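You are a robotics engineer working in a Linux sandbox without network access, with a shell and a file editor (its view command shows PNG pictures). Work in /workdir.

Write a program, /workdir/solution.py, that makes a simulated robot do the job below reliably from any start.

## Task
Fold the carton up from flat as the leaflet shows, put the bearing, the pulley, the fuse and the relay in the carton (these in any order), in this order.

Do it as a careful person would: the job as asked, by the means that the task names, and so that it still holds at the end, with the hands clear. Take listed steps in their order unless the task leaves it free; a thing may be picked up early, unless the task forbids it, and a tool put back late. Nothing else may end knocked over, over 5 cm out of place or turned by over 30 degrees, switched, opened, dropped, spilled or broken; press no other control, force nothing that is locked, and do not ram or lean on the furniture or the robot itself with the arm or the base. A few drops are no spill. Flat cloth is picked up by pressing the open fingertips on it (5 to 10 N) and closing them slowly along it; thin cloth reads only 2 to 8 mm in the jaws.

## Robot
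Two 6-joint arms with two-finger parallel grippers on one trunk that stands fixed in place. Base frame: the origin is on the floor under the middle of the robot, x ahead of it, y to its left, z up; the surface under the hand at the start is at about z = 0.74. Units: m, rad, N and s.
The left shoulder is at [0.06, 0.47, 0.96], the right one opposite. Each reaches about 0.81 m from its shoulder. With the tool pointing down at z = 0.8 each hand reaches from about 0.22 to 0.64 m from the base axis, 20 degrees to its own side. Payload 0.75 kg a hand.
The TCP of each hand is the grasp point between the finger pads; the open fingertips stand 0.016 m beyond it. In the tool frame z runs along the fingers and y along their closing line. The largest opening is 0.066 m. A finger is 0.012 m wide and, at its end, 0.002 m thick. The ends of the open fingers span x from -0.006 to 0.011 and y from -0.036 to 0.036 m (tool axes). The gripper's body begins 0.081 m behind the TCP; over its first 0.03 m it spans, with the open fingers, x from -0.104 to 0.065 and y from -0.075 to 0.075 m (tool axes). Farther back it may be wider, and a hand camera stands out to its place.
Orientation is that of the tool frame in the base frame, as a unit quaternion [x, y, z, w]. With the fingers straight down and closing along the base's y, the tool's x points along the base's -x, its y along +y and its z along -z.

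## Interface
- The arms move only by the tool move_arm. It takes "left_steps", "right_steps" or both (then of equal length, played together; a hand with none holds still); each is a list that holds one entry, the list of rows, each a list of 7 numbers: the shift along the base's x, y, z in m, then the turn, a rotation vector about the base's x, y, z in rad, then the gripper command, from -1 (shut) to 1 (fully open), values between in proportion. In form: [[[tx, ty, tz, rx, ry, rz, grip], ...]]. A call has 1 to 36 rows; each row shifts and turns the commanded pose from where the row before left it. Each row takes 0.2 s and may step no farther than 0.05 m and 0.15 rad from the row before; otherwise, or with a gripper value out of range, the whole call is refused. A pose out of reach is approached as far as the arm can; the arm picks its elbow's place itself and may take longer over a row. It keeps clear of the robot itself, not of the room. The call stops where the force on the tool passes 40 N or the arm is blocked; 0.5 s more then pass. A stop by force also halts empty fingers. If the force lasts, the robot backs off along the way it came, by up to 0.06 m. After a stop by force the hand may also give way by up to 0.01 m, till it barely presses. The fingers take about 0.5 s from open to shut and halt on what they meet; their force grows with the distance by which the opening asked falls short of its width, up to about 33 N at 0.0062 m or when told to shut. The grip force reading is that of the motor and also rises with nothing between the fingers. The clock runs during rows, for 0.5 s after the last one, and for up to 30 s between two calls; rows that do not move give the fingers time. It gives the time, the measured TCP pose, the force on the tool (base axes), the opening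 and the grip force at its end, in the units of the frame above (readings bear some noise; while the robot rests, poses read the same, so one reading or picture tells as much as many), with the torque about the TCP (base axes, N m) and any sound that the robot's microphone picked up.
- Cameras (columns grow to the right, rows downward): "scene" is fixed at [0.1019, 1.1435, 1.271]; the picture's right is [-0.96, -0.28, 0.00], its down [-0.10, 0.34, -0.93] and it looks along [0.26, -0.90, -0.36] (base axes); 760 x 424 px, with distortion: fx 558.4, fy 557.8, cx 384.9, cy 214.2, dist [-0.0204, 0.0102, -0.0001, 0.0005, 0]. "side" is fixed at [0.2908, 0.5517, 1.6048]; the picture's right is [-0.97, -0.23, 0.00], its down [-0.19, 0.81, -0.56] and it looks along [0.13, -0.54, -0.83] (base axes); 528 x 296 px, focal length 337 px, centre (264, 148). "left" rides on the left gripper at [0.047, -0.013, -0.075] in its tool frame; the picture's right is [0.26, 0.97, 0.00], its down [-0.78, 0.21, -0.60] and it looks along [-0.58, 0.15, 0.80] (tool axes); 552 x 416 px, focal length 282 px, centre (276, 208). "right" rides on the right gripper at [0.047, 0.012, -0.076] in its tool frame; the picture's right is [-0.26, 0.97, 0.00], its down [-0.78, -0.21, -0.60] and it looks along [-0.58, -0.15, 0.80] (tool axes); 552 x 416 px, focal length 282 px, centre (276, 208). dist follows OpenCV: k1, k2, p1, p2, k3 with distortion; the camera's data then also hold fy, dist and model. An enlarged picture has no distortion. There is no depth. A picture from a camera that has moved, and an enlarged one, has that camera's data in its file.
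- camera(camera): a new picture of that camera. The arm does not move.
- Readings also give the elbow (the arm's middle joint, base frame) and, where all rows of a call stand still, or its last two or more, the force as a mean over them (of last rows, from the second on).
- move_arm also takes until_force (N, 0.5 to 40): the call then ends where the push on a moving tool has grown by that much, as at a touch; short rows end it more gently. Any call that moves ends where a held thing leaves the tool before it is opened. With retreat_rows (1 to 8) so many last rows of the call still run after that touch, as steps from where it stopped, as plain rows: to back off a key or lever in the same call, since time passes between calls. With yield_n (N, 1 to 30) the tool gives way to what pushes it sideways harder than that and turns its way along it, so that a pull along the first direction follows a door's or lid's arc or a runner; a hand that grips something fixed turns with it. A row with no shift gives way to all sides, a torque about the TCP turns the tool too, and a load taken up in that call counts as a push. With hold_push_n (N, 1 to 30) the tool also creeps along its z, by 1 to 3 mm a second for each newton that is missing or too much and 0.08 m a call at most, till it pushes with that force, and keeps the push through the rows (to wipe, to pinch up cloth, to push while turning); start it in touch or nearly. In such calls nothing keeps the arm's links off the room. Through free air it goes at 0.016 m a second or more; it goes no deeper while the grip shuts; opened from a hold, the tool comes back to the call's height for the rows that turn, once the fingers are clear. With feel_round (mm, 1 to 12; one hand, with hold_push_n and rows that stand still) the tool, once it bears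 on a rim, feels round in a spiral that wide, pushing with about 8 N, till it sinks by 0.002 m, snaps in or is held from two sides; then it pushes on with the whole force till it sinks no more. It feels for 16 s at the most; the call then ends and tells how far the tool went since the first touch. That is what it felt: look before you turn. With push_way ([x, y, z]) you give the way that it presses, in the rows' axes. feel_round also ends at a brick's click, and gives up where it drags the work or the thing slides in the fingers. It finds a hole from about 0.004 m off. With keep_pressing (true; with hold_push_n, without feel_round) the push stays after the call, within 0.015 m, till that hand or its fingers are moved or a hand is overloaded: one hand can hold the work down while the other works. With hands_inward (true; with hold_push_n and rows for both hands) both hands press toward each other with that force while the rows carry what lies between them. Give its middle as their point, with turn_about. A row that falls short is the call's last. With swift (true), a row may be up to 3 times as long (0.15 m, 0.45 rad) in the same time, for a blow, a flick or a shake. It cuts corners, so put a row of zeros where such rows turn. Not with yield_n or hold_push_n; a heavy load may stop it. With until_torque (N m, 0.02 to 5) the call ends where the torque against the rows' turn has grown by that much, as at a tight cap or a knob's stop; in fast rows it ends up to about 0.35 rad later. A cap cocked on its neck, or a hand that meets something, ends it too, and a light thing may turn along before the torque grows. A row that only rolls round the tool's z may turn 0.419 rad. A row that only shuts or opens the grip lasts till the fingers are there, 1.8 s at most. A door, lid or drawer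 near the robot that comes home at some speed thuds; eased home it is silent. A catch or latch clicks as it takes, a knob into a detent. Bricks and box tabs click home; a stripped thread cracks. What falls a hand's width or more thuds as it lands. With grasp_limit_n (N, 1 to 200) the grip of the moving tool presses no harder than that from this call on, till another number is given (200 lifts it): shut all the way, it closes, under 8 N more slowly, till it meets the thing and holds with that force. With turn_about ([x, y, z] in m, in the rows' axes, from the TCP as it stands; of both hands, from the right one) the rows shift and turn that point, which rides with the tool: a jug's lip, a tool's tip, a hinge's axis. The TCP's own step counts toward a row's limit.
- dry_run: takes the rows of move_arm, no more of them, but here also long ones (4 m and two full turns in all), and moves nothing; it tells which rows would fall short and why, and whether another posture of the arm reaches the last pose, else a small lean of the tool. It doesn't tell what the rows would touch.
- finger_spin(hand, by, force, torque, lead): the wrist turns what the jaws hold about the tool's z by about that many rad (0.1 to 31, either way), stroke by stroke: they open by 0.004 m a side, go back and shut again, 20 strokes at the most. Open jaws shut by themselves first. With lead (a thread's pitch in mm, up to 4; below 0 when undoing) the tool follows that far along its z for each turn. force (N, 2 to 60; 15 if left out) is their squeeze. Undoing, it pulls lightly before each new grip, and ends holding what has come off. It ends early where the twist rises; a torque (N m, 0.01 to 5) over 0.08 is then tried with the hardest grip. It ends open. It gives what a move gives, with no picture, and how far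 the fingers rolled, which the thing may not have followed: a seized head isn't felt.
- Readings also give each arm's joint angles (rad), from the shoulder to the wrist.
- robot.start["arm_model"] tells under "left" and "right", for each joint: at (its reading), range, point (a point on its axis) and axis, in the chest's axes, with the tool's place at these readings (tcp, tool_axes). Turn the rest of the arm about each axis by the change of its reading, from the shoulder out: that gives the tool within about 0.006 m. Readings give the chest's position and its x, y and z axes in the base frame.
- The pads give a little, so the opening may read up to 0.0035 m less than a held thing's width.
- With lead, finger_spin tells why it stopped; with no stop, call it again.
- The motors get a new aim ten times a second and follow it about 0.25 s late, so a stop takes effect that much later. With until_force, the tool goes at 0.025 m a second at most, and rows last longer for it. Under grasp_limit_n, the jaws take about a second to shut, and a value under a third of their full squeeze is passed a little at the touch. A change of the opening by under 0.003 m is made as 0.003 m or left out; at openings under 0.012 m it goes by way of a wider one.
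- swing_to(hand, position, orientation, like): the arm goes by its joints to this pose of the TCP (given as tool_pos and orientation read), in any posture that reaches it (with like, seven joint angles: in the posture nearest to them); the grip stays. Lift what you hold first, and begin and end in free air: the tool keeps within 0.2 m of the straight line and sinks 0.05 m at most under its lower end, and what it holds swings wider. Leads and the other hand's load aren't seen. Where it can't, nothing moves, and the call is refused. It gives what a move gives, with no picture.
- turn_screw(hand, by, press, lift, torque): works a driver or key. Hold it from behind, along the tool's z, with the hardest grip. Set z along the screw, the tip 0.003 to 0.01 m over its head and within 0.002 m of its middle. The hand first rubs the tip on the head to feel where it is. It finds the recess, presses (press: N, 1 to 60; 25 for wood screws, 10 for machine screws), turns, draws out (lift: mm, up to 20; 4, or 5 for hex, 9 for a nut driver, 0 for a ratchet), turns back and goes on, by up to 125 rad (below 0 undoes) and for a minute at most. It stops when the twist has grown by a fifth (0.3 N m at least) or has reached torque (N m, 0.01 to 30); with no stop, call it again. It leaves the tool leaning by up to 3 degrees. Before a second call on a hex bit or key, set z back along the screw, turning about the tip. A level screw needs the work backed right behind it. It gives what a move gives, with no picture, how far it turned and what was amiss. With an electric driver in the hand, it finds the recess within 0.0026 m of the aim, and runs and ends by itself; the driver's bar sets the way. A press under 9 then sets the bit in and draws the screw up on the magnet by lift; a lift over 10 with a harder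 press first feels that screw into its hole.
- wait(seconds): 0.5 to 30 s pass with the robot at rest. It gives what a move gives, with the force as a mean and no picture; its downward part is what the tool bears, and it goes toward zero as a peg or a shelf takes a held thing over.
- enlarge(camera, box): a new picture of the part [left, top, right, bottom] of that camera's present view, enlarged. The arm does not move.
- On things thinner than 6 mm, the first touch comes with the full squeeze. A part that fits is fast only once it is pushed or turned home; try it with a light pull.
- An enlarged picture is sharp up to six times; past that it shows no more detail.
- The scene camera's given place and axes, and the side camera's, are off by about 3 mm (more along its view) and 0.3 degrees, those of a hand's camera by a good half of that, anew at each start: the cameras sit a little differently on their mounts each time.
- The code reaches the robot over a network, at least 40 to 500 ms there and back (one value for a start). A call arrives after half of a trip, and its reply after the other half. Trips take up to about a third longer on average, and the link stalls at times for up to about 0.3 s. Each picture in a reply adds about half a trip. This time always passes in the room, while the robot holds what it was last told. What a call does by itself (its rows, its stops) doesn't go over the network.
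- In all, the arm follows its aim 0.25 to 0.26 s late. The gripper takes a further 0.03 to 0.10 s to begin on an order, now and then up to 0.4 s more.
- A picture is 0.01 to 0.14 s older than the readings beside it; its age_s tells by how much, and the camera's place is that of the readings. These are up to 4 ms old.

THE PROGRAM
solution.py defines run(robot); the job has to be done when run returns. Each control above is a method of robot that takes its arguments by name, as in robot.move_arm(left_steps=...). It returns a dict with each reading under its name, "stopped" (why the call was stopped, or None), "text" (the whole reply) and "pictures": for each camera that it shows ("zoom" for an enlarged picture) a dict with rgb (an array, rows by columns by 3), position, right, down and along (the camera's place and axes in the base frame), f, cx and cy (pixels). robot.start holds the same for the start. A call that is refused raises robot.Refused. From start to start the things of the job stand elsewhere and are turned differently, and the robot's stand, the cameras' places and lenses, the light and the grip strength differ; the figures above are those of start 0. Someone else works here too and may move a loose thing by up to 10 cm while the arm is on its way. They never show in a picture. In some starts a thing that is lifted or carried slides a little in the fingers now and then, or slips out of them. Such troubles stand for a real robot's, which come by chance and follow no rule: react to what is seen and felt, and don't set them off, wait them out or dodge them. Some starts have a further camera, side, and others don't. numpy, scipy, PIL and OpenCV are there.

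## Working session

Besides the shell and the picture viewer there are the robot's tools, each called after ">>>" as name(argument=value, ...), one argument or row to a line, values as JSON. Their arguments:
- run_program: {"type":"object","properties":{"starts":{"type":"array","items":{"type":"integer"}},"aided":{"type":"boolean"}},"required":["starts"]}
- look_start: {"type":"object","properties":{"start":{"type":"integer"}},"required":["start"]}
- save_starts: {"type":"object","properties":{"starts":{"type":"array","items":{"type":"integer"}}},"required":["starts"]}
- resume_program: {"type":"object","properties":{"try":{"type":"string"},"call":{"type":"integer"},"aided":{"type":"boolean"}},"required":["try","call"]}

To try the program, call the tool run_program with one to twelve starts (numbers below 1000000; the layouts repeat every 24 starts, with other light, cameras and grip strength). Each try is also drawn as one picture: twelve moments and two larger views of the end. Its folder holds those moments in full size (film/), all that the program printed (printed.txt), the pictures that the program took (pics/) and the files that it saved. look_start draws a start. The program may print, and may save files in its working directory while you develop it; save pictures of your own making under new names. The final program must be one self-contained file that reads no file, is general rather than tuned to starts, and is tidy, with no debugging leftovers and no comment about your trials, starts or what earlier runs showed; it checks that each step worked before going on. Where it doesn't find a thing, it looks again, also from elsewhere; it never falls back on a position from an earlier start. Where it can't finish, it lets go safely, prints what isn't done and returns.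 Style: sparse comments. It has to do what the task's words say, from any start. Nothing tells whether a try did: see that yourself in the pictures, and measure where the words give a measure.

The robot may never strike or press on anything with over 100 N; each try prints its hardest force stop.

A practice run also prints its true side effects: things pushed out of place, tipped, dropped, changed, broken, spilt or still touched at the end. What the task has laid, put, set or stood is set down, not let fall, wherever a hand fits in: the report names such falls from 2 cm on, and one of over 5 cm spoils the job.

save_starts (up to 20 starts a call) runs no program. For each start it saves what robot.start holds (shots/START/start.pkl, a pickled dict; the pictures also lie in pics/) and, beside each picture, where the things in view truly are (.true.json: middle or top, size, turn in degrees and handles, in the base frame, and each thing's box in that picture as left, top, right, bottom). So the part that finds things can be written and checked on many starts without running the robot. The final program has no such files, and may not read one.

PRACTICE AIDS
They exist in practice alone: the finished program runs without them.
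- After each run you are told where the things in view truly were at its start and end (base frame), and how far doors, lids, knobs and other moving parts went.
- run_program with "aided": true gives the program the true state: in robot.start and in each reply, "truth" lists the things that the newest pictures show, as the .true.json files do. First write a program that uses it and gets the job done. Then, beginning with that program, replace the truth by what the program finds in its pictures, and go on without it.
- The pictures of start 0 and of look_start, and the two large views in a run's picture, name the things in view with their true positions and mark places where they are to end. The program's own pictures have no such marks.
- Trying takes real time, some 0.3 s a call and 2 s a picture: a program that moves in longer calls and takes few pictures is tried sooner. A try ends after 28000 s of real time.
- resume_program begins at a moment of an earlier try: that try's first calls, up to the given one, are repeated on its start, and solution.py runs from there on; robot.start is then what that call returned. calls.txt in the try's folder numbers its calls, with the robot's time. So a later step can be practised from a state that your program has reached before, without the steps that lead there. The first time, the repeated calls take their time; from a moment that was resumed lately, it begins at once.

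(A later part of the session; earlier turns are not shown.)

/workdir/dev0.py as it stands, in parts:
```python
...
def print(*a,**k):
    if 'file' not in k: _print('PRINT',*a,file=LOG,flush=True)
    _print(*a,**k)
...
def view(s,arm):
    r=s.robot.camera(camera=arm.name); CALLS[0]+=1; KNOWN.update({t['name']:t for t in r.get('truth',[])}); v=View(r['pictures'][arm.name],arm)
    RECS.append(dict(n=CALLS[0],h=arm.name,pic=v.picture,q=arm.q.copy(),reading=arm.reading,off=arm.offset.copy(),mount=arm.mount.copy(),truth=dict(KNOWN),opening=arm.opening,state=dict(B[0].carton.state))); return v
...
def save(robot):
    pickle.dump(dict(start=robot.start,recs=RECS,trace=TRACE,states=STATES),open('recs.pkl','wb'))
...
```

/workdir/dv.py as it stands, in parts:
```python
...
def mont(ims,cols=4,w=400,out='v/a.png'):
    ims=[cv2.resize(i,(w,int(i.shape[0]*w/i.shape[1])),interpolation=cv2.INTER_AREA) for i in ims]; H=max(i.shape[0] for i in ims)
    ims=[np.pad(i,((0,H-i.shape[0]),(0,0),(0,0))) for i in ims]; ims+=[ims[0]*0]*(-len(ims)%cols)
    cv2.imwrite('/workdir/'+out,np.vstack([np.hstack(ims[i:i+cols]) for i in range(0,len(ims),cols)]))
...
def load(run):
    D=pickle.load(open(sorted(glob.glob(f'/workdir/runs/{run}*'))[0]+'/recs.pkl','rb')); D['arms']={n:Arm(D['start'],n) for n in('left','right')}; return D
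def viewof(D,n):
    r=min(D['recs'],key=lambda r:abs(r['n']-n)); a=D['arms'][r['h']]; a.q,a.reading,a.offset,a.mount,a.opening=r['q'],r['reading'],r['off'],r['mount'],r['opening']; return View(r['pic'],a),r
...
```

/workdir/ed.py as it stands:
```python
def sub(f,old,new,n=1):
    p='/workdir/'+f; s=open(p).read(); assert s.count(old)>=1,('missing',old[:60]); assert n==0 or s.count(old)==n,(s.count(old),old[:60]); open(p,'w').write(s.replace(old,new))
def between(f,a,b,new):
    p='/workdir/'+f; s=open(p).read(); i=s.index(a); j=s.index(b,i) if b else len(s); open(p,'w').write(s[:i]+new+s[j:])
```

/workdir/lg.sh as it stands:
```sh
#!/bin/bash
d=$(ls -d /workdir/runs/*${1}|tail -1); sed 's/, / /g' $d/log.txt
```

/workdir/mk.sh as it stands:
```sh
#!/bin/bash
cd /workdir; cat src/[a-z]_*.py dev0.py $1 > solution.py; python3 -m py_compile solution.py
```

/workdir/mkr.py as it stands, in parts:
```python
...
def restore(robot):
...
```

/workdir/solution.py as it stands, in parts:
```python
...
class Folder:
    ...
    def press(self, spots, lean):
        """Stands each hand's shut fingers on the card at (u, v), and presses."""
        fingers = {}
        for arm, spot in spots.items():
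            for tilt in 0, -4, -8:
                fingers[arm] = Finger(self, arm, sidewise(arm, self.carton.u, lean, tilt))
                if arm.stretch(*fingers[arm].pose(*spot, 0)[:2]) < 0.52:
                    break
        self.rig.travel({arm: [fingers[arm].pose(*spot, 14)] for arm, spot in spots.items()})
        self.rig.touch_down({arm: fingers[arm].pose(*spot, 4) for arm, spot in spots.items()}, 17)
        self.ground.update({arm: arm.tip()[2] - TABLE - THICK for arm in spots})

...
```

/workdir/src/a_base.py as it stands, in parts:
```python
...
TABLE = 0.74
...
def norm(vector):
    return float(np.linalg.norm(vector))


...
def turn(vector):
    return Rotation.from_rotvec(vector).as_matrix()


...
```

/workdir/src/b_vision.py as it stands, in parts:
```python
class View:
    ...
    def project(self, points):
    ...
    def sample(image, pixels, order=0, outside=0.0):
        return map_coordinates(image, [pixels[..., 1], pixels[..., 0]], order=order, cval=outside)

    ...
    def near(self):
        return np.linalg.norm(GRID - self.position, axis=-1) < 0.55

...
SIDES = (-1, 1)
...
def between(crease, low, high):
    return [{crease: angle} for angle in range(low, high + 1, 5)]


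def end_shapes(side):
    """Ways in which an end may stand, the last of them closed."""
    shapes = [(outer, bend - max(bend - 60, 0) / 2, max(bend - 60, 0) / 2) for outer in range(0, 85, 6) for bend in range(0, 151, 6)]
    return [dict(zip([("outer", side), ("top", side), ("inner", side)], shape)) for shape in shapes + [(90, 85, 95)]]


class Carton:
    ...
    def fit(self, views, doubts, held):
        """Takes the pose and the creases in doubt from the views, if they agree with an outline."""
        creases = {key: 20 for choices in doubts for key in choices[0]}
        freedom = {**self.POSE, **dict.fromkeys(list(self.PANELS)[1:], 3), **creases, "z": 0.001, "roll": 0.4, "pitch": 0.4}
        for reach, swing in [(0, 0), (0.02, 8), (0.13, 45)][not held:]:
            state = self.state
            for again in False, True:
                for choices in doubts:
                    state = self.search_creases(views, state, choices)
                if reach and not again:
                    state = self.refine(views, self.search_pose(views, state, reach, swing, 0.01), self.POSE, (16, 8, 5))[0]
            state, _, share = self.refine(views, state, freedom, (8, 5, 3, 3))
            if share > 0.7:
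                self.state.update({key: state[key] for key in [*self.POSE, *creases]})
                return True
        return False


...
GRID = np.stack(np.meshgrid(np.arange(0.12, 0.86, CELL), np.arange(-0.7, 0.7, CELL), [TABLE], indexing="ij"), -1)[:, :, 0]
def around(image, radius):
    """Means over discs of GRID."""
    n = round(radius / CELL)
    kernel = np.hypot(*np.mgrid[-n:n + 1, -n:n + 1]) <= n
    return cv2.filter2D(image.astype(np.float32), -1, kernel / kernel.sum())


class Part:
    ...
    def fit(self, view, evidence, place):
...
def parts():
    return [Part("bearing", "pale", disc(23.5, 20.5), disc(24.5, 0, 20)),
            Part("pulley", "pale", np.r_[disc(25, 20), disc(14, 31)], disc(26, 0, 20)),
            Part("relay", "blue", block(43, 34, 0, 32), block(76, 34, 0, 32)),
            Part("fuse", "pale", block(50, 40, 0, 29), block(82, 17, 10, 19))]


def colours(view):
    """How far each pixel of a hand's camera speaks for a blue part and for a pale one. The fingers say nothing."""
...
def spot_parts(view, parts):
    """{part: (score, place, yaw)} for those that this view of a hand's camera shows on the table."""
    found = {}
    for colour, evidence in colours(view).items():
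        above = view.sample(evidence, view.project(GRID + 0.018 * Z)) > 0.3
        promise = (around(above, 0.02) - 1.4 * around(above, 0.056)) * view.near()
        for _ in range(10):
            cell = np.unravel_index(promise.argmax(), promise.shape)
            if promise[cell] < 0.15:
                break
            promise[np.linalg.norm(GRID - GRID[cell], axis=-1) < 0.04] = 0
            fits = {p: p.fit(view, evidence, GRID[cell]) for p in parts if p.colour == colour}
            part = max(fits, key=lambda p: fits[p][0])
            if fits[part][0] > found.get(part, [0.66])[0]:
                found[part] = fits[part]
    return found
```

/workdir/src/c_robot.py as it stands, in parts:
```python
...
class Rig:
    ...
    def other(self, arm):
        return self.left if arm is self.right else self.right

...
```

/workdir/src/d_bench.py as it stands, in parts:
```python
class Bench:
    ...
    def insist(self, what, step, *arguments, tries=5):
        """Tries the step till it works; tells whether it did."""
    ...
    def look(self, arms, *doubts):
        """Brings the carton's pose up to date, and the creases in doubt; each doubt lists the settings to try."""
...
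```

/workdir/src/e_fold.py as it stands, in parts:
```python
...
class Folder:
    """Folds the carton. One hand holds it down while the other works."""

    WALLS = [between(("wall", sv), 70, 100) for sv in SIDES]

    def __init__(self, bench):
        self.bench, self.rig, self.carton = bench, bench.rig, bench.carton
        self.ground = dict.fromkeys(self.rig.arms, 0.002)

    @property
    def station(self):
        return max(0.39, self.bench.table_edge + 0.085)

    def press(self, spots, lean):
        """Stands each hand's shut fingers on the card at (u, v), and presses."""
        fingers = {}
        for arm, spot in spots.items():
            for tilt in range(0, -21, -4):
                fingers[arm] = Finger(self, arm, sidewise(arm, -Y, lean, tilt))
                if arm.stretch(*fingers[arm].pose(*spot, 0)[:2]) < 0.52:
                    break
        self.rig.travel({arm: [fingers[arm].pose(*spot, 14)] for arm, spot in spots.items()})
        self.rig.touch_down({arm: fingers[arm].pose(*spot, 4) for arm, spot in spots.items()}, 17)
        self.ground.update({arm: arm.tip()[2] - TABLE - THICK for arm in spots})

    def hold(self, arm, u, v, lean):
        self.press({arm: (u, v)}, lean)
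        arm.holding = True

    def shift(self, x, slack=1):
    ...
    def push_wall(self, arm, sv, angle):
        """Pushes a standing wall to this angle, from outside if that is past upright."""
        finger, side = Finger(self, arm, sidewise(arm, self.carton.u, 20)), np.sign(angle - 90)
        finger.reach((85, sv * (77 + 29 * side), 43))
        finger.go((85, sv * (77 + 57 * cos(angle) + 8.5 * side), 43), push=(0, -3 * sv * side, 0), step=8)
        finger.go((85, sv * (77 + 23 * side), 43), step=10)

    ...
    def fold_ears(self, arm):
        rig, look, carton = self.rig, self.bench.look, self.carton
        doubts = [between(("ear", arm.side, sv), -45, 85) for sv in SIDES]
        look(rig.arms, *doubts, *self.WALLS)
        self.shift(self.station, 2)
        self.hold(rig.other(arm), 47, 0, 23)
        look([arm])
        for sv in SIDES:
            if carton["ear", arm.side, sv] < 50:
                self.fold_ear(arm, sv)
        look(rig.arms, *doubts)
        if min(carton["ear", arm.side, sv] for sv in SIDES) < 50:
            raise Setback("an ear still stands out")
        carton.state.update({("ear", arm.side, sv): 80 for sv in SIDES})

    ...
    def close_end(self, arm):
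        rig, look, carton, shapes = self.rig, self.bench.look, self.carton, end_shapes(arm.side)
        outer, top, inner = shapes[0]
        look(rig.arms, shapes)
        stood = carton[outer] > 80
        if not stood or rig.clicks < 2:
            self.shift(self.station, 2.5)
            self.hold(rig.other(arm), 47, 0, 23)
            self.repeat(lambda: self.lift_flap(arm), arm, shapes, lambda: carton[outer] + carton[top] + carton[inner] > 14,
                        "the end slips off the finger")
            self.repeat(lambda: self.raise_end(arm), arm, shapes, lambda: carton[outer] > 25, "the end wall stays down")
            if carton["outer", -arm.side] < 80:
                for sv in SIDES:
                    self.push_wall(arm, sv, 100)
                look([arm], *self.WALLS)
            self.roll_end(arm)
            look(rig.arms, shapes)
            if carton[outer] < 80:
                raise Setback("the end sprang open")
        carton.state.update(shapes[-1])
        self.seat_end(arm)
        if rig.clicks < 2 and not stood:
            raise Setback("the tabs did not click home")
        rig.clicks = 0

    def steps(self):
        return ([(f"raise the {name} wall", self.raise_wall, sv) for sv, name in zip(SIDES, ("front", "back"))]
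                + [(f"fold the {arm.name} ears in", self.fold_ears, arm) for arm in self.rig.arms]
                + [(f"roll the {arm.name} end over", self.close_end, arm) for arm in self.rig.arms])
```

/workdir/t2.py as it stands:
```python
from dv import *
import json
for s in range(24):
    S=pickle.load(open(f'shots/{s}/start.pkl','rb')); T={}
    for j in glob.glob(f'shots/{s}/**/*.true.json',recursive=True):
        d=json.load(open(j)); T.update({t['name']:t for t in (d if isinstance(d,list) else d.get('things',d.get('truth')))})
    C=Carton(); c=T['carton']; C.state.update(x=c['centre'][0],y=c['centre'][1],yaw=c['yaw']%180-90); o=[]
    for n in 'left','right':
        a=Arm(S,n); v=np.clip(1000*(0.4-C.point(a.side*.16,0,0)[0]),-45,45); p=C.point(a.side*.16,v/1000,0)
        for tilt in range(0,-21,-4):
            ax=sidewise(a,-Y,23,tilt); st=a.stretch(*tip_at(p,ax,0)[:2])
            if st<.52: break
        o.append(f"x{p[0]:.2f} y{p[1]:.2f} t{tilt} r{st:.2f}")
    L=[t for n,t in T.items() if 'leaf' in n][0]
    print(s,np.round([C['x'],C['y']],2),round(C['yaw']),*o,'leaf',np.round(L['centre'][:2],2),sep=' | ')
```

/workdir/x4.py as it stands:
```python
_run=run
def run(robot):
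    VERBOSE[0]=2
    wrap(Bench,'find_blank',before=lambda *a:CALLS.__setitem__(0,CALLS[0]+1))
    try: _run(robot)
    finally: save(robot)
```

```bash
cd /workdir && sed -i "s/L=\[t for n,t in T.items() if 'leaf' in n\]\[0\]/L=([t for n,t in T.items() if 'leaf' in n or 'instr' in n or 'card' in n.split()]+[dict(centre=[0,0])])[0]; s or print([n for n in T if 'now' not in T[n]])/" t2.py; python3 t2.py
```

```text
['carton', 'bearing', 'carton inside', 'pulley', 'fuse', 'relay']
0 | [0.38 0.03] | 13 | x0.39 y0.19 t0 r0.38 | x0.40 y-0.13 t0 r0.43 | leaf | [0 0]
1 | [ 0.52 -0.01] | -2 | x0.48 y0.15 t0 r0.48 | x0.46 y-0.17 t0 r0.46 | leaf | [0 0]
2 | [0.49 0.02] | -17 | x0.49 y0.19 t0 r0.48 | x0.40 y-0.12 t0 r0.44 | leaf | [0 0]
3 | [ 0.46 -0.06] | 33 | x0.40 y0.09 t0 r0.45 | x0.51 y-0.21 t0 r0.49 | leaf | [0 0]
4 | [ 0.41 -0.02] | 2 | x0.40 y0.14 t0 r0.42 | x0.40 y-0.18 t0 r0.40 | leaf | [0 0]
5 | [0.46 0.03] | -7 | x0.43 y0.20 t0 r0.42 | x0.40 y-0.12 t0 r0.43 | leaf | [0 0]
6 | [0.47 0.04] | -16 | x0.47 y0.21 t0 r0.45 | x0.40 y-0.10 t0 r0.44 | leaf | [0 0]
7 | [ 0.42 -0.06] | -4 | x0.40 y0.10 t0 r0.44 | x0.40 y-0.22 t0 r0.38 | leaf | [0 0]
8 | [0.44 0.07] | 0 | x0.40 y0.23 t0 r0.37 | x0.40 y-0.09 t0 r0.45 | leaf | [0 0]
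9 | [0.46 0.06] | 15 | x0.40 y0.21 t0 r0.39 | x0.45 y-0.11 t0 r0.48 | leaf | [0 0]
10 | [ 0.41 -0.01] | -19 | x0.42 y0.15 t0 r0.43 | x0.40 y-0.18 t0 r0.40 | leaf | [0 0]
11 | [ 0.49 -0.05] | 7 | x0.43 y0.11 t0 r0.46 | x0.47 y-0.21 t0 r0.44 | leaf | [0 0]
12 | [0.47 0.05] | -11 | x0.45 y0.22 t0 r0.43 | x0.40 y-0.10 t0 r0.45 | leaf | [0 0]
13 | [0.49 0.  ] | -8 | x0.47 y0.16 t0 r0.46 | x0.42 y-0.15 t0 r0.43 | leaf | [0 0]
14 | [0.36 0.  ] | 7 | x0.38 y0.17 t0 r0.39 | x0.40 y-0.15 t0 r0.41 | leaf | [0 0]
15 | [0.5  0.08] | -15 | x0.50 y0.24 t0 r0.46 | x0.41 y-0.07 t0 r0.48 | leaf | [0 0]
16 | [0.43 0.1 ] | -30 | x0.47 y0.26 t0 r0.43 | x0.39 y-0.06 t0 r0.47 | leaf | [0 0]
17 | [0.41 0.07] | 22 | x0.39 y0.24 t0 r0.36 | x0.42 y-0.10 t0 r0.47 | leaf | [0 0]
18 | [0.45 0.07] | 0 | x0.41 y0.23 t0 r0.38 | x0.41 y-0.09 t0 r0.46 | leaf | [0 0]
19 | [ 0.36 -0.  ] | 32 | x0.32 y0.16 t0 r0.35 | x0.41 y-0.16 t0 r0.42 | leaf | [0 0]
20 | [0.48 0.05] | -29 | x0.52 y0.21 t0 r0.49 | x0.40 y-0.09 t0 r0.45 | leaf | [0 0]
21 | [0.36 0.  ] | -32 | x0.41 y0.16 t0 r0.42 | x0.31 y-0.16 t0 r0.34 | leaf | [0 0]
22 | [0.39 0.04] | 3 | x0.40 y0.20 t0 r0.39 | x0.40 y-0.12 t0 r0.43 | leaf | [0 0]
23 | [0.46 0.09] | -11 | x0.45 y0.25 t0 r0.41 | x0.40 y-0.06 t0 r0.47 | leaf | [0 0]
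```

```bash
cd /workdir && python3 - <<'E'
from ed import *
sub('src/e_fold.py','for tilt in range(0, -21, -4):','for tilt in 0, -4, -8:')
E
cat > s14.py <<'E'
from dv import *
tot={}
for run in sys.argv[1:]:
    D=load(run); good={}; bad=[]; last=[k for k in D['states']][6] if len(D['states'])>6 else 999
    for r in [r for r in D['recs'] if 16<r['n']<=min(last,70)]:
        v,_=viewof(D,r['n']); f=spot_parts(v,parts()); T=r['truth']
        for p,(sc,pl,yaw) in f.items():
            if p.name in T:
                e=norm(pl[:2]-T[p.name]['centre'][:2])*1e3
                if e<25: good.setdefault(p.name[0],[]).append('%.0f/%.0f'%(sc*100,e)+('' if p.round else '/%.0f'%((yaw-T[p.name]['yaw']+90)%180-90)))
                else: bad.append('%s%.2f@%s'%(p.name[0],sc,(pl[:2]*100).round().astype(int).tolist()))
    print(run,'r:',*good.get('r',[]),'| n',{k:len(v) for k,v in good.items()},'BAD',*bad)
E
python3 s14.py 052_start{0,3,5,15,19,21} 051 050
python3 - <<'E'
from ed import *
between('src/b_vision.py','def colours(view):','def spot_parts','''def colours(view):
    """How far each pixel of a hand's camera speaks for a blue part and for a pale one. The fingers say nothing."""
    dark = (view.light < 0.62 * view.level) & (view.chroma > 0.08)
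    blue = np.where(dark, 0.2, np.interp(view.chroma, [-0.14, -0.07, 0.08, 0.12, 0.3, 0.38], [1, -1, -1, 0.2, 0.2, -0.7]))
    pale = np.interp(view.chroma, [0.06, 0.12, 0.3, 0.38], [-1, 1, 1, -1])
    patches = cv2.connectedComponents(cv2.morphologyEx(np.uint8(dark), cv2.MORPH_OPEN, np.ones((5, 5))))[1]
    clear = ~(np.isin(patches, patches[-1]) & (patches > 0))
    return {"blue": np.float32(cv2.morphologyEx(blue, cv2.MORPH_CLOSE, np.ones((7, 7))) * clear), "pale": np.float32(pale * clear)}


''')
E
echo; python3 s14.py 052_start{0,3,5,15,19,21} 051 050
```

```text
052_start0 r: 86/11/1 87/13/1 89/13/1 | n {'b': 4, 'p': 3, 'r': 3, 'f': 3} BAD p0.66@[78, 58] p0.72@[77, -53]
052_start3 r: 84/14/-2 87/14/1 88/15/1 89/15/-2 86/16/-2 91/14/1 | n {'p': 4, 'b': 4, 'r': 6, 'f': 4} BAD p0.76@[52, -35]
052_start5 r: 94/4/1 95/6/1 94/7/1 94/4/1 93/5/1 | n {'b': 5, 'p': 3, 'f': 3, 'r': 5} BAD p0.68@[51, -31]
052_start15 r: | n {'b': 11, 'p': 9, 'f': 4} BAD
052_start19 r: 82/10/-1 85/10/-1 | n {'p': 3, 'f': 4, 'b': 2, 'r': 2} BAD p0.70@[82, 42] p0.78@[59, -30] p0.80@[59, -30] p0.83@[59, -43]
052_start21 r: 93/5/1 93/4/-2 93/5/-2 93/5/1 92/6/1 | n {'b': 2, 'p': 4, 'r': 5, 'f': 3} BAD p0.71@[83, 42]
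051 r: 91/6/0 | n {'p': 3, 'b': 3, 'r': 1} BAD p0.69@[38, 7]
050 r: 93/5/-3 91/3/0 92/6/0 94/6/-3 92/3/-3 92/5/0 | n {'p': 5, 'b': 4, 'r': 6, 'f': 3} BAD

052_start0 r: 95/11/1 92/13/1 93/13/1 | n {'b': 4, 'p': 3, 'r': 3, 'f': 3} BAD p0.66@[78, 58] p0.72@[77, -53]
052_start3 r: 76/14/1 94/14/-2 93/15/-2 94/15/1 91/16/-2 95/14/1 | n {'p': 4, 'b': 4, 'r': 6, 'f': 4} BAD p0.76@[52, -35]
052_start5 r: 98/5/1 99/6/1 98/7/1 97/4/1 97/5/1 | n {'b': 5, 'p': 3, 'f': 3, 'r': 5} BAD p0.68@[51, -31]
052_start15 r: 79/12/-7 | n {'b': 11, 'p': 9, 'f': 4, 'r': 1} BAD
052_start19 r: 93/9/-1 92/9/-1 | n {'p': 3, 'f': 4, 'b': 2, 'r': 2} BAD p0.70@[82, 42] p0.78@[59, -30] p0.80@[59, -30] p0.83@[59, -43]
052_start21 r: 97/4/1 96/5/-2 99/5/-2 97/5/1 97/3/1 | n {'b': 2, 'p': 4, 'r': 5, 'f': 3} BAD p0.71@[83, 42]
051 r: 97/6/0 | n {'p': 3, 'b': 3, 'r': 1} BAD p0.69@[38, 7]
050 r: 97/5/-3 98/3/0 99/6/0 97/5/0 97/3/-3 97/5/0 | n {'p': 5, 'b': 4, 'r': 6, 'f': 3} BAD
```

```bash
cd /workdir && cat > t2.py <<'E'
from dv import *
D=load('052_start15'); R=parts()[2]
for n in 19,22,25,45,51,54,57,66,154,163:
    v,r=viewof(D,n); t=r['truth']['relay']; c=np.array([*t['centre'][:2],TABLE]); ev=colours(v)['blue']
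    above = v.sample(ev, v.project(GRID + 0.018 * Z)) > 0.3
    promise = (around(above, 0.02) - 1.4 * around(above, 0.056))*v.near()
    m=np.linalg.norm(GRID-c,axis=-1)<.04; cell=np.unravel_index((promise*m).argmax(),m.shape)
    print(n,r['h'],R.fit(v,ev,c),promise[cell],GRID[cell],R.fit(v,ev,GRID[cell])[0],promise.max(),R in spot_parts(v,[R,parts()[0]]))
E
python3 t2.py
```

```text
19 right (0.6707943081855774, array([ 0.7 , -0.17,  0.74]), 39) 9.637855e-19 [ 0.12 -0.7   0.74] 0.0 0.025746673 False
22 right (0.19316089153289795, array([ 0.69, -0.18,  0.74]), 51) 7.787345e-19 [ 0.73 -0.16  0.74] 0.0786052942276001 0.036606047 False
25 right (0.6134771704673767, array([ 0.7 , -0.18,  0.74]), 57) 0.673409 [ 0.72 -0.16  0.74] 0.6098049879074097 0.673409 False
45 right (0.6519346833229065, array([ 0.7 , -0.17,  0.74]), 39) -6.960301e-18 [ 0.12 -0.7   0.74] 0.0 4.8572257e-17 False
51 right (0.6089960336685181, array([ 0.7 , -0.17,  0.74]), 54) 0.6711252 [ 0.72 -0.16  0.74] 0.6108728051185608 0.6711252 False
54 right (0.65599125623703, array([ 0.7 , -0.18,  0.74]), 39) -1.2004803e-17 [ 0.12 -0.7   0.74] 0.0 3.351653e-17 False
57 right (0.779882550239563, array([ 0.7 , -0.18,  0.74]), 42) 0.5911904 [ 0.72 -0.16  0.74] 0.7882667779922485 0.5911904 True
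66 right (0.47233501076698303, array([ 0.7 , -0.18,  0.74]), 48) 0.1404346 [ 0.68 -0.17  0.74] 0.4541149139404297 0.1404346 False
154 right (0.43753811717033386, array([ 0.7 , -0.17,  0.74]), 42) 0.53247905 [ 0.71 -0.16  0.74] 0.4525183141231537 0.53247905 False
163 right (0.4322299659252167, array([ 0.7 , -0.17,  0.74]), 42) 0.5370468 [ 0.71 -0.16  0.74] 0.44664716720581055 0.5370468 False
```

```bash
cd /workdir && cat > t2.py <<'E'
from dv import *
D=load('052_start15'); ims=[]; P=parts(); R=P[2]
for n in 19,25,54,57,66,154:
    v,r=viewof(D,n); t=r['truth']['relay']; c=np.array([*t['centre'][:2],TABLE]); ev=colours(v)['blue']
    sc,pl,yaw=R.fit(v,ev,c); print(n,round(sc,2),pl-c,yaw)
    im=v.picture['rgb'][...,::-1].copy(); e=np.dstack([np.uint8((ev+1)*127)]*3)
    cv2.polylines(e,[cv2.convexHull(np.int32(v.project(pl+R.body@turn(np.radians(yaw)*Z).T).round()))],True,(0,0,255),1)
    p=v.project(c+.016*Z).astype(int); crop=lambda im:cv2.resize(np.pad(im,((40,40),(40,40),(0,0)))[p[1]:p[1]+80,p[0]:p[0]+80],(240,240),interpolation=cv2.INTER_CUBIC)
    ims+=[crop(im),crop(e)]
mont(ims[::2]+ims[1::2],6,240)
E
python3 t2.py
```

```text
19 0.67 [0.   0.01 0.  ] 39
25 0.61 [0.   0.01 0.  ] 57
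54 0.66 [0.   0.01 0.  ] 39
57 0.78 [0.   0.01 0.  ] 42
66 0.47 [0.   0.01 0.  ] 48
154 0.44 [0.   0.01 0.  ] 42Traceback (most recent call last):
  File "/workdir/t2.py", line 9, in <module>
    ims+=[crop(im),crop(e)]
          ~~~~^^^^
  File "/workdir/t2.py", line 8, in <lambda>
    p=v.project(c+.016*Z).astype(int); crop=lambda im:cv2.resize(np.pad(im,((40,40),(40,40),(0,0)))[p[1]:p[1]+80,p[0]:p[0]+80],(240,240),interpolation=cv2.INTER_CUBIC)
                                                      ~~~~~~~~~~^^^^^^^^^^^^^^^^^^^^^^^^^^^^^^^^^^^^^^^^^^^^^^^^^^^^^^^^^^^^^^^^^^^^^^^^^^^^^^^^^^^^^^^^^^^^^^^^^^^^^^^
cv2.error: OpenCV(4.12.0) /io/opencv/modules/imgproc/src/resize.cpp:4208: error: (-215:Assertion failed) !ssize.empty() in function 'resize'
```

View /workdir/v/a.png

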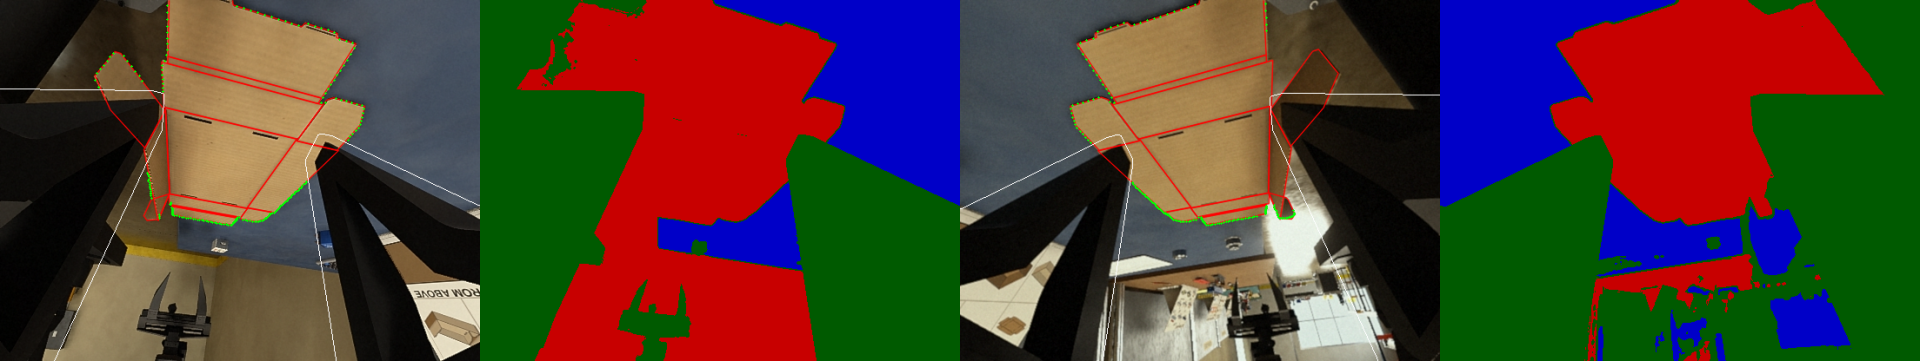

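```bash
cd /workdir && sed -i 's/for n in 19,25,54,57,66,154:/for n in 19,25,54,57,66:/; s/,6,240)/,5,240)/' t2.py && python3 t2.py >/dev/null
```

```text
(no output)
```

View /workdir/v/a.png

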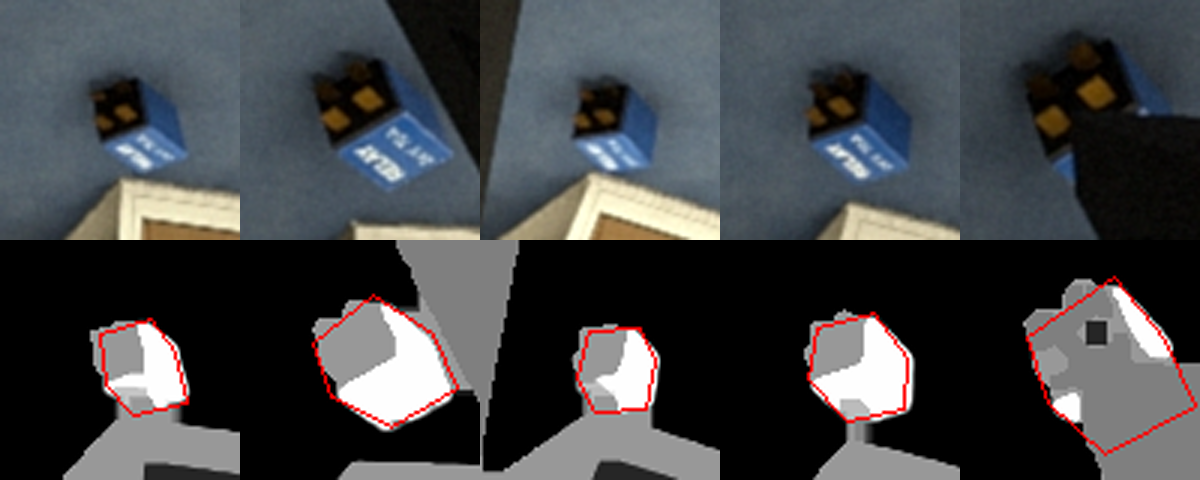

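```bash
cd /workdir && python3 - <<'E'
from ed import *
sub('src/b_vision.py','found.get(part, [0.66])[0]','found.get(part, [0.66 if colour == "pale" else 0.52])[0]')
E
sed -i 's/min(last,70)/min(last,130)/' s14.py; python3 s14.py 052_start{0,3,5,15,19,21} 051 050 | cut -c1-250
cat > y.py <<'E'
def run(robot):
    VERBOSE[0]=2; b,k=restore(robot); f=Folder(b)
    try:
        for st in f.steps()[4:]: b.insist(*st,tries=2)
    finally: save(robot)
E
grep "^==" runs/052_start5/log.txt | tail -3; grep "^==" runs/052_start0/log.txt | tail -3;  python3 mkr.py 052_start5 $(grep "^== .* roll the left" runs/052_start5/log.txt | cut -d' ' -f2) y.py
```

```text
052_start0 r: 95/11/1 61/10/1 92/13/1 93/13/1 96/10/-2 | n {'b': 4, 'p': 3, 'r': 5, 'f': 4} BAD p0.66@[78, 58] p0.72@[77, -53]
052_start3 r: 76/14/1 94/14/-2 93/15/-2 94/15/1 91/16/-2 95/14/1 | n {'p': 4, 'b': 4, 'r': 6, 'f': 4} BAD p0.76@[52, -35]
052_start5 r: 98/5/1 99/6/1 98/7/1 97/4/1 97/5/1 | n {'b': 5, 'p': 3, 'f': 3, 'r': 5} BAD p0.68@[51, -31]
052_start15 r: 61/11/5 61/13/5 79/12/-7 59/13/5 77/11/-7 63/10/-1 79/12/-7 74/11/-7 | n {'b': 20, 'p': 16, 'f': 11, 'r': 8} BAD
052_start19 r: 65/8/2 93/9/-1 92/9/-1 | n {'p': 3, 'r': 3, 'f': 4, 'b': 2} BAD p0.70@[82, 42] p0.78@[59, -30] p0.80@[59, -30] p0.83@[59, -43]
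052_start21 r: 97/4/1 96/5/-2 99/5/-2 97/5/1 97/3/1 | n {'b': 2, 'p': 4, 'r': 5, 'f': 3} BAD p0.71@[83, 42]
051 r: 58/11/57 57/11/60 97/6/0 63/9/4 | n {'p': 7, 'b': 6, 'r': 4, 'f': 1} BAD p0.69@[38, 7]
050 r: 97/5/-3 98/3/0 99/6/0 97/5/0 97/3/-3 97/5/0 | n {'p': 5, 'b': 4, 'r': 6, 'f': 3} BAD
== 199 fold the left ears in
== 221 fold the right ears in
== 245 roll the left end over
== 224 fold the right ears in
== 238 roll the left end over
== 288 roll the right end over
runs/052_start5
242 412.8 s move_arm
243 413.7 s move_arm
244 415.3 s move_arm
245 415.4 s camera
246 419.1 s move_arm
247 419.3 s camera
248 419.5 s camera
```

>>> resume_program(
  try="052_start5",
  call=244,
  aided=true,
)

```text
start 5: the program ran to its end; ended at 599 s after 100 calls; force stops 0; side effects: none; picture: runs/053_start5/film.png
truly, at the start (base frame, m): carton middle [0.46, 0.031, 0.741], turned -97.0 degrees; bearing middle [0.559, 0.384, 0.75], turned 68.0 degrees; carton inside top [0.464, 0.03, 0.743], turned -97.0 degrees; pulley middle [0.34, 0.299, 0.755], turned -3.0 degrees; fuse middle [0.496, -0.313, 0.754], turned -29.0 degrees; relay middle [0.734, -0.326, 0.756], turned 86.0 degrees; carton left front ear middle [0.376, 0.193, 0.741], turned to 0.0 degrees (shut 90.0, open 0.0); carton front wall middle [0.355, 0.045, 0.741], turned to 0.0 degrees (shut 90.0, open 0.0); carton right front ear middle [0.337, -0.104, 0.741], turned to 0.0 degrees (shut 90.0, open 0.0); carton left outer wall middle [0.479, 0.177, 0.741], turned to 0.0 degrees (shut 90.0, open 0.0); carton left wall top middle [0.483, 0.209, 0.741], turned to 0.0 degrees (shut 90.0, open 0.0); carton left inner wall middle [0.487, 0.241, 0.741], turned to 0.0 degrees (shut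 90.0, open 0.0); carton right outer wall middle [0.441, -0.115, 0.741], turned to 0.0 degrees (shut 90.0, open 0.0); carton right wall top middle [0.436, -0.147, 0.741], turned to 0.0 degrees (shut 90.0, open 0.0); carton right inner wall middle [0.432, -0.179, 0.741], turned to 0.0 degrees (shut 90.0, open 0.0); carton left back ear middle [0.583, 0.166, 0.741], turned to 0.0 degrees (shut 90.0, open 0.0)
truly, at the end (base frame, m): carton middle [0.4, -0.01, 0.741], turned -89.0 degrees; bearing middle [0.559, 0.384, 0.75], turned 68.0 degrees; carton inside top [0.404, -0.01, 0.743], turned -89.0 degrees; pulley middle [0.333, 0.417, 0.755], turned -4.0 degrees; fuse middle [0.489, -0.431, 0.754], turned -29.0 degrees; relay middle [0.734, -0.326, 0.756], turned 86.0 degrees; carton right wall top middle [0.403, -0.126, 0.799], turned to 93.3 degrees (shut 90.0, open 0.0); carton right inner wall middle [0.402, -0.122, 0.771], turned to 86.0 degrees (shut 90.0, open 0.0); carton right outer wall middle [0.403, -0.129, 0.771], turned to 89.5 degrees (shut 90.0, open 0.0); carton right front ear middle [0.36, -0.127, 0.77], turned to 89.6 degrees (shut 90.0, open 0.0); carton right back ear middle [0.445, -0.124, 0.77], turned to 89.6 degrees (shut 90.0, open 0.0); carton front wall middle [0.323, -0.012, 0.771], turned to 89.3 degrees (shut 90.0, open 0.0); carton back wall middle [0.477, -0.008, 0.771], turned to 89.3 degrees (shut 90.0, open 0.0); carton left wall top middle [0.397, 0.105, 0.799], turned to 92.4 degrees (shut 90.0, open 0.0); carton left outer wall middle [0.397, 0.108, 0.771], turned to 89.5 degrees (shut 90.0, open 0.0); carton left inner wall middle [0.397, 0.101, 0.771], turned to 86.9 degrees (shut 90.0, open 0.0)
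truly, parts that move: carton left front ear turns from 90 (shut) to 0 (open) degrees: 0 at the start, -74.7 to 95.5 on the way, 89.6 at the end; carton front wall turns from 90 (shut) to 0 (open) degrees: 0 at the start, -0.1 to 160.5 on the way, 89.3 at the end; carton right front ear turns from 90 (shut) to 0 (open) degrees: 0 at the start, -74.7 to 90 on the way, 89.6 at the end; carton left outer wall turns from 90 (shut) to 0 (open) degrees: 0 at the start, -0.3 to 91.1 on the way, 89.5 at the end; carton left wall top turns from 90 (shut) to 0 (open) degrees: 0 at the start, 0 to 98.2 on the way, 92.4 at the end; carton left inner wall turns from 90 (shut) to 0 (open) degrees: 0 at the start, 0 to 112.3 on the way, 86.9 at the end; carton right outer wall turns from 90 (shut) to 0 (open) degrees: 0 at the start, -2.1 to 90.5 on the way, 89.5 at the end; carton right wall top turns from 90 (shut) to 0 (open) degrees: 0 at the start, 0 to 99.7 on the way, 93.3 at the end
```

```bash
cd /workdir && ./lg.sh | grep -v "\[85 \|plant\|press" | sed 's/| c=.*//' | cut -c1-140
```

```text
== 0 roll the left end over
3 look lr [391 -5] 0.2 z0.7 q0.98 n330 low=-1 lwt=6 liw=-5 
3 look lr [391 -5] 0.2 z0.7 q0.98 n330 
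8 look l [393 -3] 0.3 z0.6 q0.97 n148 low=-1 lwt=5 liw=-5 
    [238 0 0] at [238 -3 0] w66 [-8 13 9] 16 
    [234 0 27] at [235 -3 23] w66 [-2 10 -6] 20 liw=8 low=4 lwt=8
    [228 0 39] at [232 -2 35] w66 [-1 8 -6] 18 liw=11 low=6 lwt=11
    [217 0 52] at [221 -2 47] w66 [0 6 -4] 19 liw=15 low=3 lwt=27
    [197 0 57] at [192 -2 61] w66 [-9 9 12] 17 liw=18 lwt=59 low=0
    [258 0 38] at [257 0 37] w66 [8 -4 -4] 17 liw=4 lwt=26
16 lift_flap left  | 
18 look l [393 -4] 0.3 z0.3 q0.95 n155 low=2 lwt=24 liw=1 
18 look l [393 -4] 0.3 z0.3 q0.95 n155 low=2 lwt=24 liw=1 
    [178 0 6] at [180 0 5] w66 [-6 6 4] 17 liw=6 low=5 lwt=32
    [162 0 25] at [166 4 27] w66 [0 4 -8] 18 liw=5 low=31 lwt=27
    [147 0 42] at [147 1 43] w66 [2 3 -10] 17 lbe=80 lfe=81 low=58
    [127 0 50] at [125 1 52] w66 [-6 7 3] 17 lbe=88 lfe=88 low=85
    [210 0 75] at [209 1 75] w66 [8 -4 -6] 17 lbe=79 lfe=79 low=39
24 raise_end left  | 
26 look l [395 -6] 0.1 z0.0 q0.95 n126 low=36 lwt=43 liw=-5 
29 push_wall left -1 100  | 
32 push_wall left 1 100  | 
34 look l [394 -2] 1.2 z0.2 q0.84 n125 fw=96 bw=86 
    [100 0 86] at [100 -1 86] w65 [-7 6 3] 17 bw=82 fw=82 lbe=90 lfe=90 liw=6 low=89 lwt=34
    [79 0 70] at [79 1 71] w54 [-7 7 5] 17 lbe=95 lfe=95 liw=14 low=91 lwt=62
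    [77 0 53] at [78 2 52] w51 [-6 5 6] 16 bw=84 fw=84 lfe=96 liw=34 lwt=74
    [75 0 35] at [77 -3 31] w49 [-6 6 5] 16 bw=86 fw=86 lbe=90 lfe=90 low=88 lwt=98
    [87 0 16] at [87 -2 15] w33 [-6 6 4] 17 liw=55 low=89
    rock [112 17] lean 7 w9.1 [6 -4 0] liw=112 low=90 lwt=68
  TXT 42 heard: click click
    rock [113 16] lean -5 w8.6 [-8 13 10] liw=101 lwt=80
    rock [113 16] lean -8 w10.1 [-8 14 6] liw=100
    rock [106 16] lean -9 w33.1 [-6 8 1] bw=87 fw=87 liw=99
    rock [105 17] lean -0 w33.1 [8 -10 -4] 
45 roll_end left  | 
48 look lr [393 -5] 0.0 z0.4 q0.90 n407 low=88 lwt=83 liw=42 
  seat [-113 -3 61] [-1 1 25] bw=88 fw=88 liw=87 lwt=93
    [113 0 80] at [113 -1 80] w0 [2 -2 -6]  liw=86
54 seat_end left  | 
== 54 roll the right end over
57 look lr [393 -3] 0.0 z0.8 q0.92 n412 row=-1 rwt=6 riw=-6 
57 look lr [393 -3] 0.0 z0.9 q0.92 n412 
61 look r [393 -5] 0.3 z1.0 q0.91 n203 row=-0 rwt=5 riw=-4 
    [238 0 0] at [240 -3 0] w66 [-9 -14 9] 20 
    [234 0 26] at [236 -1 25] w66 [-1 -9 -5] 15 riw=9 row=3 rwt=10
    [228 0 39] at [232 -1 36] w66 [-3 -9 -5] 14 riw=13 row=5 rwt=13
    [217 0 52] at [218 -3 47] w66 [0 -6 -6] 16 liw=87 riw=15 row=14 rwt=17
    [197 0 57] at [196 -3 56] w66 [-8 -10 2] 16 riw=13 row=17 rwt=36
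    [258 0 38] at [258 0 39] w66 [8 5 -4] 12 rwt=14 riw=0 row=0
70 lift_flap right  | 
72 look r [396 -5] 0.3 z0.6 q0.89 n202 row=3 rwt=19 riw=-7 
72 look r [396 -5] 0.3 z0.5 q0.87 n204 row=3 rwt=19 riw=-7 
    [178 0 6] at [177 0 6] w66 [-8 -7 5] 15 riw=6 row=11 rwt=24
    [162 0 25] at [164 2 26] w66 [-1 -4 -9] 16 rbe=81 rfe=81 row=33 rwt=16 riw=0
    [147 0 42] at [148 1 43] w66 [1 -4 -8] 15 rbe=86 rfe=86 row=58 rwt=15
    [127 0 50] at [125 0 51] w66 [-6 -7 3] 15 rbe=89 rfe=89 row=85
    [210 0 75] at [210 1 76] w66 [8 3 -5] 14 bw=87 fw=87 row=39
78 raise_end right  | 
80 look r [397 -1] 0.3 z0.2 q0.95 n180 row=34 rwt=90 riw=17 
    [100 0 86] at [104 1 86] w66 [-7 -8 3] 13 bw=88 fw=88 rbe=90 rfe=90 riw=8 row=90 rwt=32
    [79 0 70] at [81 4 73] w55 [-5 -6 5] 14 riw=11 rwt=65
    [77 0 53] at [81 0 49] w49 [-5 -4 4] 13 riw=10 rwt=96
    [75 0 35] at [77 -3 32] w49 [-6 -7 6] 13 riw=25 rwt=100
    [87 0 16] at [91 0 15] w34 [-6 -8 5] 13 riw=51
    rock [118 18] lean 7 w9.1 [4 0 0] riw=110 rwt=70
  TXT 88 heard: click click
    rock [118 17] lean -5 w8.6 [-11 -16 14] riw=100 rwt=80
    rock [118 17] lean -8 w10.1 [-11 -17 10] rwt=81
    rock [108 13] lean -9 w33.4 [2 2 0] lwt=92 riw=98
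    rock [106 18] lean -1 w33.3 [9 10 -4] 
91 roll_end right  | 
94 look lr [398 -1] 1.9 z0.1 q0.91 n505 row=83 rwt=77 riw=8 
  seat [113 -2 61] [5 6 28] bw=89 fw=89 riw=86 rwt=93
    [113 0 80] at [114 -1 78] w0 [0 0 -6]  
100 seat_end right  | 
```

```bash
cd /workdir && ./lg.sh | grep look | awk '{s=$0; sub(/.*\| c=/,"",s); split(s,a," "); print $1,$3,$4,$5,$6,"true",a[1],a[2],a[3]}' | paste -sd'|'; grep look runs/052_start0/log.txt | sed 's/, / /g' | head -32| awk '{s=$0; sub(/.*\| c=/,"",s); split(s,a," "); print $1,$3,a[1],a[2],a[3]}' | paste -sd'|'
```

```text
3 lr [391 -5] 0.2 true [392 -12] 0|3 lr [391 -5] 0.2 true [392 -12] 0|8 l [393 -3] 0.3 true [392 -11] 0|18 l [393 -4] 0.3 true [393 -10] 0|18 l [393 -4] 0.3 true [393 -10] 0|26 l [395 -6] 0.1 true [393 -10] 0|34 l [394 -2] 1.2 true [392 -9] 1|48 lr [393 -5] 0.0 true [394 -12] -1|57 lr [393 -3] 0.0 true [394 -12] -1|57 lr [393 -3] 0.0 true [394 -12] -1|61 r [393 -5] 0.3 true [395 -12] -1|72 r [396 -5] 0.3 true [397 -13] 0|72 r [396 -5] 0.3 true [397 -13] 0|80 r [397 -1] 0.3 true [397 -13] 0|94 lr [398 -1] 1.9 true [400 -9] 1
== look == 16 look|75 lr [379 28] 13|75 lr [379 28] 13|84 lr [411 0] 8|92 lr [418 2] 4|100 lr [431 0] 2|105 r [432 -1] 2|115 r [433 0] 2|124 lr [437 -2] 4|129 r [437 -3] 4|149 lr [444 -2] 3|149 lr [444 -2] 3|149 lr [444 -2] 3|157 lr [404 0] 2|165 lr [395 0] 1|170 r [395 -1] 1|179 r [396 -1] 1|188 lr [392 -3] 1|193 r [393 -3] 1|213 lr [394 -1] 1|213 lr [394 -1] 1|213 lr [394 -1] 1|218 l [395 0] 1|224 l [398 0] 0|227 lr [397 -1] 0|227 lr [397 -1] 0|232 r [398 -2] 0|238 r [398 -2] 0|241 lr [398 -1] 0|241 lr [398 -1] 0|246 l [398 -1] 0|257 l [399 -1] 0
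```

```bash
cd /workdir && python3 - <<'E'
from ed import *
f='src/e_fold.py'
sub(f,'''        self.press({arm: (u, v)}, lean)
        arm.holding = True''','''        self.press({arm: (u, v)}, lean)
        self.bench.look([self.rig.other(arm)])
        arm.holding = True''')
sub(f,'''        self.hold(rig.other(arm), 47, 0, 23)
        look([arm])
''','''        self.hold(rig.other(arm), 47, 0, 23)
''')
sub(f,'''                    self.push_wall(arm, sv, 100)
                look([arm], *self.WALLS)
''','''                    self.push_wall(arm, sv, 100)
''')
sub(f,'carton[top] + carton[inner] > 14','carton[top] + carton[inner] > 11')
sub(f,'''    WALLS = [between(("wall", sv), 70, 100) for sv in SIDES]

''','')
sub(f,'look(rig.arms, *doubts, *self.WALLS)','look(rig.arms, *doubts, *[between(("wall", sv), 70, 100) for sv in SIDES])')
f='src/b_vision.py'
sub(f,'for outer in range(0, 85, 6)','for outer in range(0, 67, 6)')
between(f,'        freedom = {**self.POSE, **dict','            state = self.state\n','''        pose = {"x": 0.0002, "y": 0.0002, "yaw": 0.1} if held else self.POSE
        freedom = {**pose, **dict.fromkeys(list(self.PANELS)[1:], 3), **creases, "z": 0.001, "roll": 0.4, "pitch": 0.4}
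        for reach, swing in [(0, 0)] if held else [(0.02, 8), (0.13, 45)]:
''')
E
./mk.sh x4.py
```

```text
(no output)
```

>>> run_program(
  starts=[19],
  aided=true,
)

```text
start 19: the program ran to its end; ended at 719 s after 432 calls; force stops 2, the hardest at 40 N; side effects: none; picture: runs/054_start19/film.png
truly, at the start (base frame, m): carton middle [0.363, -0.002, 0.741], turned -58.0 degrees; bearing middle [0.414, 0.478, 0.75], turned -147.0 degrees; carton inside top [0.366, 0.0, 0.743], turned -58.0 degrees; pulley middle [0.295, 0.298, 0.755], turned -58.0 degrees; fuse middle [0.586, -0.299, 0.754], turned -26.0 degrees; relay middle [0.422, -0.449, 0.756], turned -137.0 degrees; carton left outer wall middle [0.285, 0.123, 0.741], turned to 0.0 degrees (shut 90.0, open 0.0); carton right front ear middle [0.354, -0.184, 0.741], turned to 0.0 degrees (shut 90.0, open 0.0); carton left back ear middle [0.372, 0.18, 0.741], turned to 0.0 degrees (shut 90.0, open 0.0); carton left wall top middle [0.268, 0.15, 0.741], turned to 0.0 degrees (shut 90.0, open 0.0); carton right outer wall middle [0.441, -0.127, 0.741], turned to 0.0 degrees (shut 90.0, open 0.0); carton right wall top middle [0.458, -0.155, 0.741], turned to 0.0 degrees (shut 90.0, open 0.0); carton left inner wall middle [0.251, 0.178, 0.741], turned to 0.0 degrees (shut 90.0, open 0.0); carton right inner wall middle [0.475, -0.182, 0.741], turned to 0.0 degrees (shut 90.0, open 0.0); carton back wall middle [0.452, 0.054, 0.741], turned to 0.0 degrees (shut 90.0, open 0.0); carton left front ear middle [0.195, 0.07, 0.741], turned to 0.0 degrees (shut 90.0, open 0.0)
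truly, at the end (base frame, m): carton middle [0.404, -0.003, 0.741], turned -87.0 degrees; bearing middle [0.366, 0.055, 0.753], turned -145.0 degrees; carton inside top [0.408, -0.003, 0.743], turned -87.0 degrees; pulley middle [0.432, 0.058, 0.758], turned -69.0 degrees; fuse middle [0.402, -0.063, 0.757], turned 2.0 degrees; relay middle [0.392, -0.004, 0.759], turned -178.0 degrees; carton left wall top middle [0.398, 0.112, 0.799], turned to 92.9 degrees (shut 90.0, open 0.0); carton right wall top middle [0.41, -0.118, 0.799], turned to 92.3 degrees (shut 90.0, open 0.0); carton left outer wall middle [0.398, 0.116, 0.771], turned to 89.5 degrees (shut 90.0, open 0.0); carton right outer wall middle [0.41, -0.121, 0.771], turned to 89.5 degrees (shut 90.0, open 0.0); carton left inner wall middle [0.398, 0.108, 0.771], turned to 86.4 degrees (shut 90.0, open 0.0); carton right inner wall middle [0.41, -0.114, 0.771], turned to 87.0 degrees (shut 90.0, open 0.0); carton left back ear middle [0.44, 0.114, 0.77], turned to 89.6 degrees (shut 90.0, open 0.0); carton right front ear middle [0.368, -0.12, 0.77], turned to 89.6 degrees (shut 90.0, open 0.0); carton left front ear middle [0.356, 0.11, 0.77], turned to 89.6 degrees (shut 90.0, open 0.0); carton right back ear middle [0.452, -0.116, 0.77], turned to 89.6 degrees (shut 90.0, open 0.0)
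truly, parts that move: carton left outer wall turns from 90 (shut) to 0 (open) degrees: 0 at the start, -0.2 to 90.5 on the way, 89.5 at the end; carton right front ear turns from 90 (shut) to 0 (open) degrees: 0 at the start, -78.2 to 90 on the way, 89.6 at the end; carton left back ear turns from 90 (shut) to 0 (open) degrees: 0 at the start, -64.1 to 95.4 on the way, 89.6 at the end; carton left wall top turns from 90 (shut) to 0 (open) degrees: 0 at the start, 0 to 98.6 on the way, 92.9 at the end; carton right outer wall turns from 90 (shut) to 0 (open) degrees: 0 at the start, -2 to 90.5 on the way, 89.5 at the end; carton right wall top turns from 90 (shut) to 0 (open) degrees: 0 at the start, 0 to 98.5 on the way, 92.3 at the end; carton left inner wall turns from 90 (shut) to 0 (open) degrees: 0 at the start, -0.4 to 109 on the way, 86.4 at the end; carton right inner wall turns from 90 (shut) to 0 (open) degrees: 0 at the start, 0 to 110.2 on the way, 87 at the end
Trying to raise the front wall: stopped in row 2 (left hand): the force on the tool passed its limit at 40 N (the readings are from after the stop).
Trying to roll the left end over: stopped in row 4 (right hand): the force on the tool passed its limit at 40 N (the readings are from after the stop).
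The carton is folded and holds all four parts.
```

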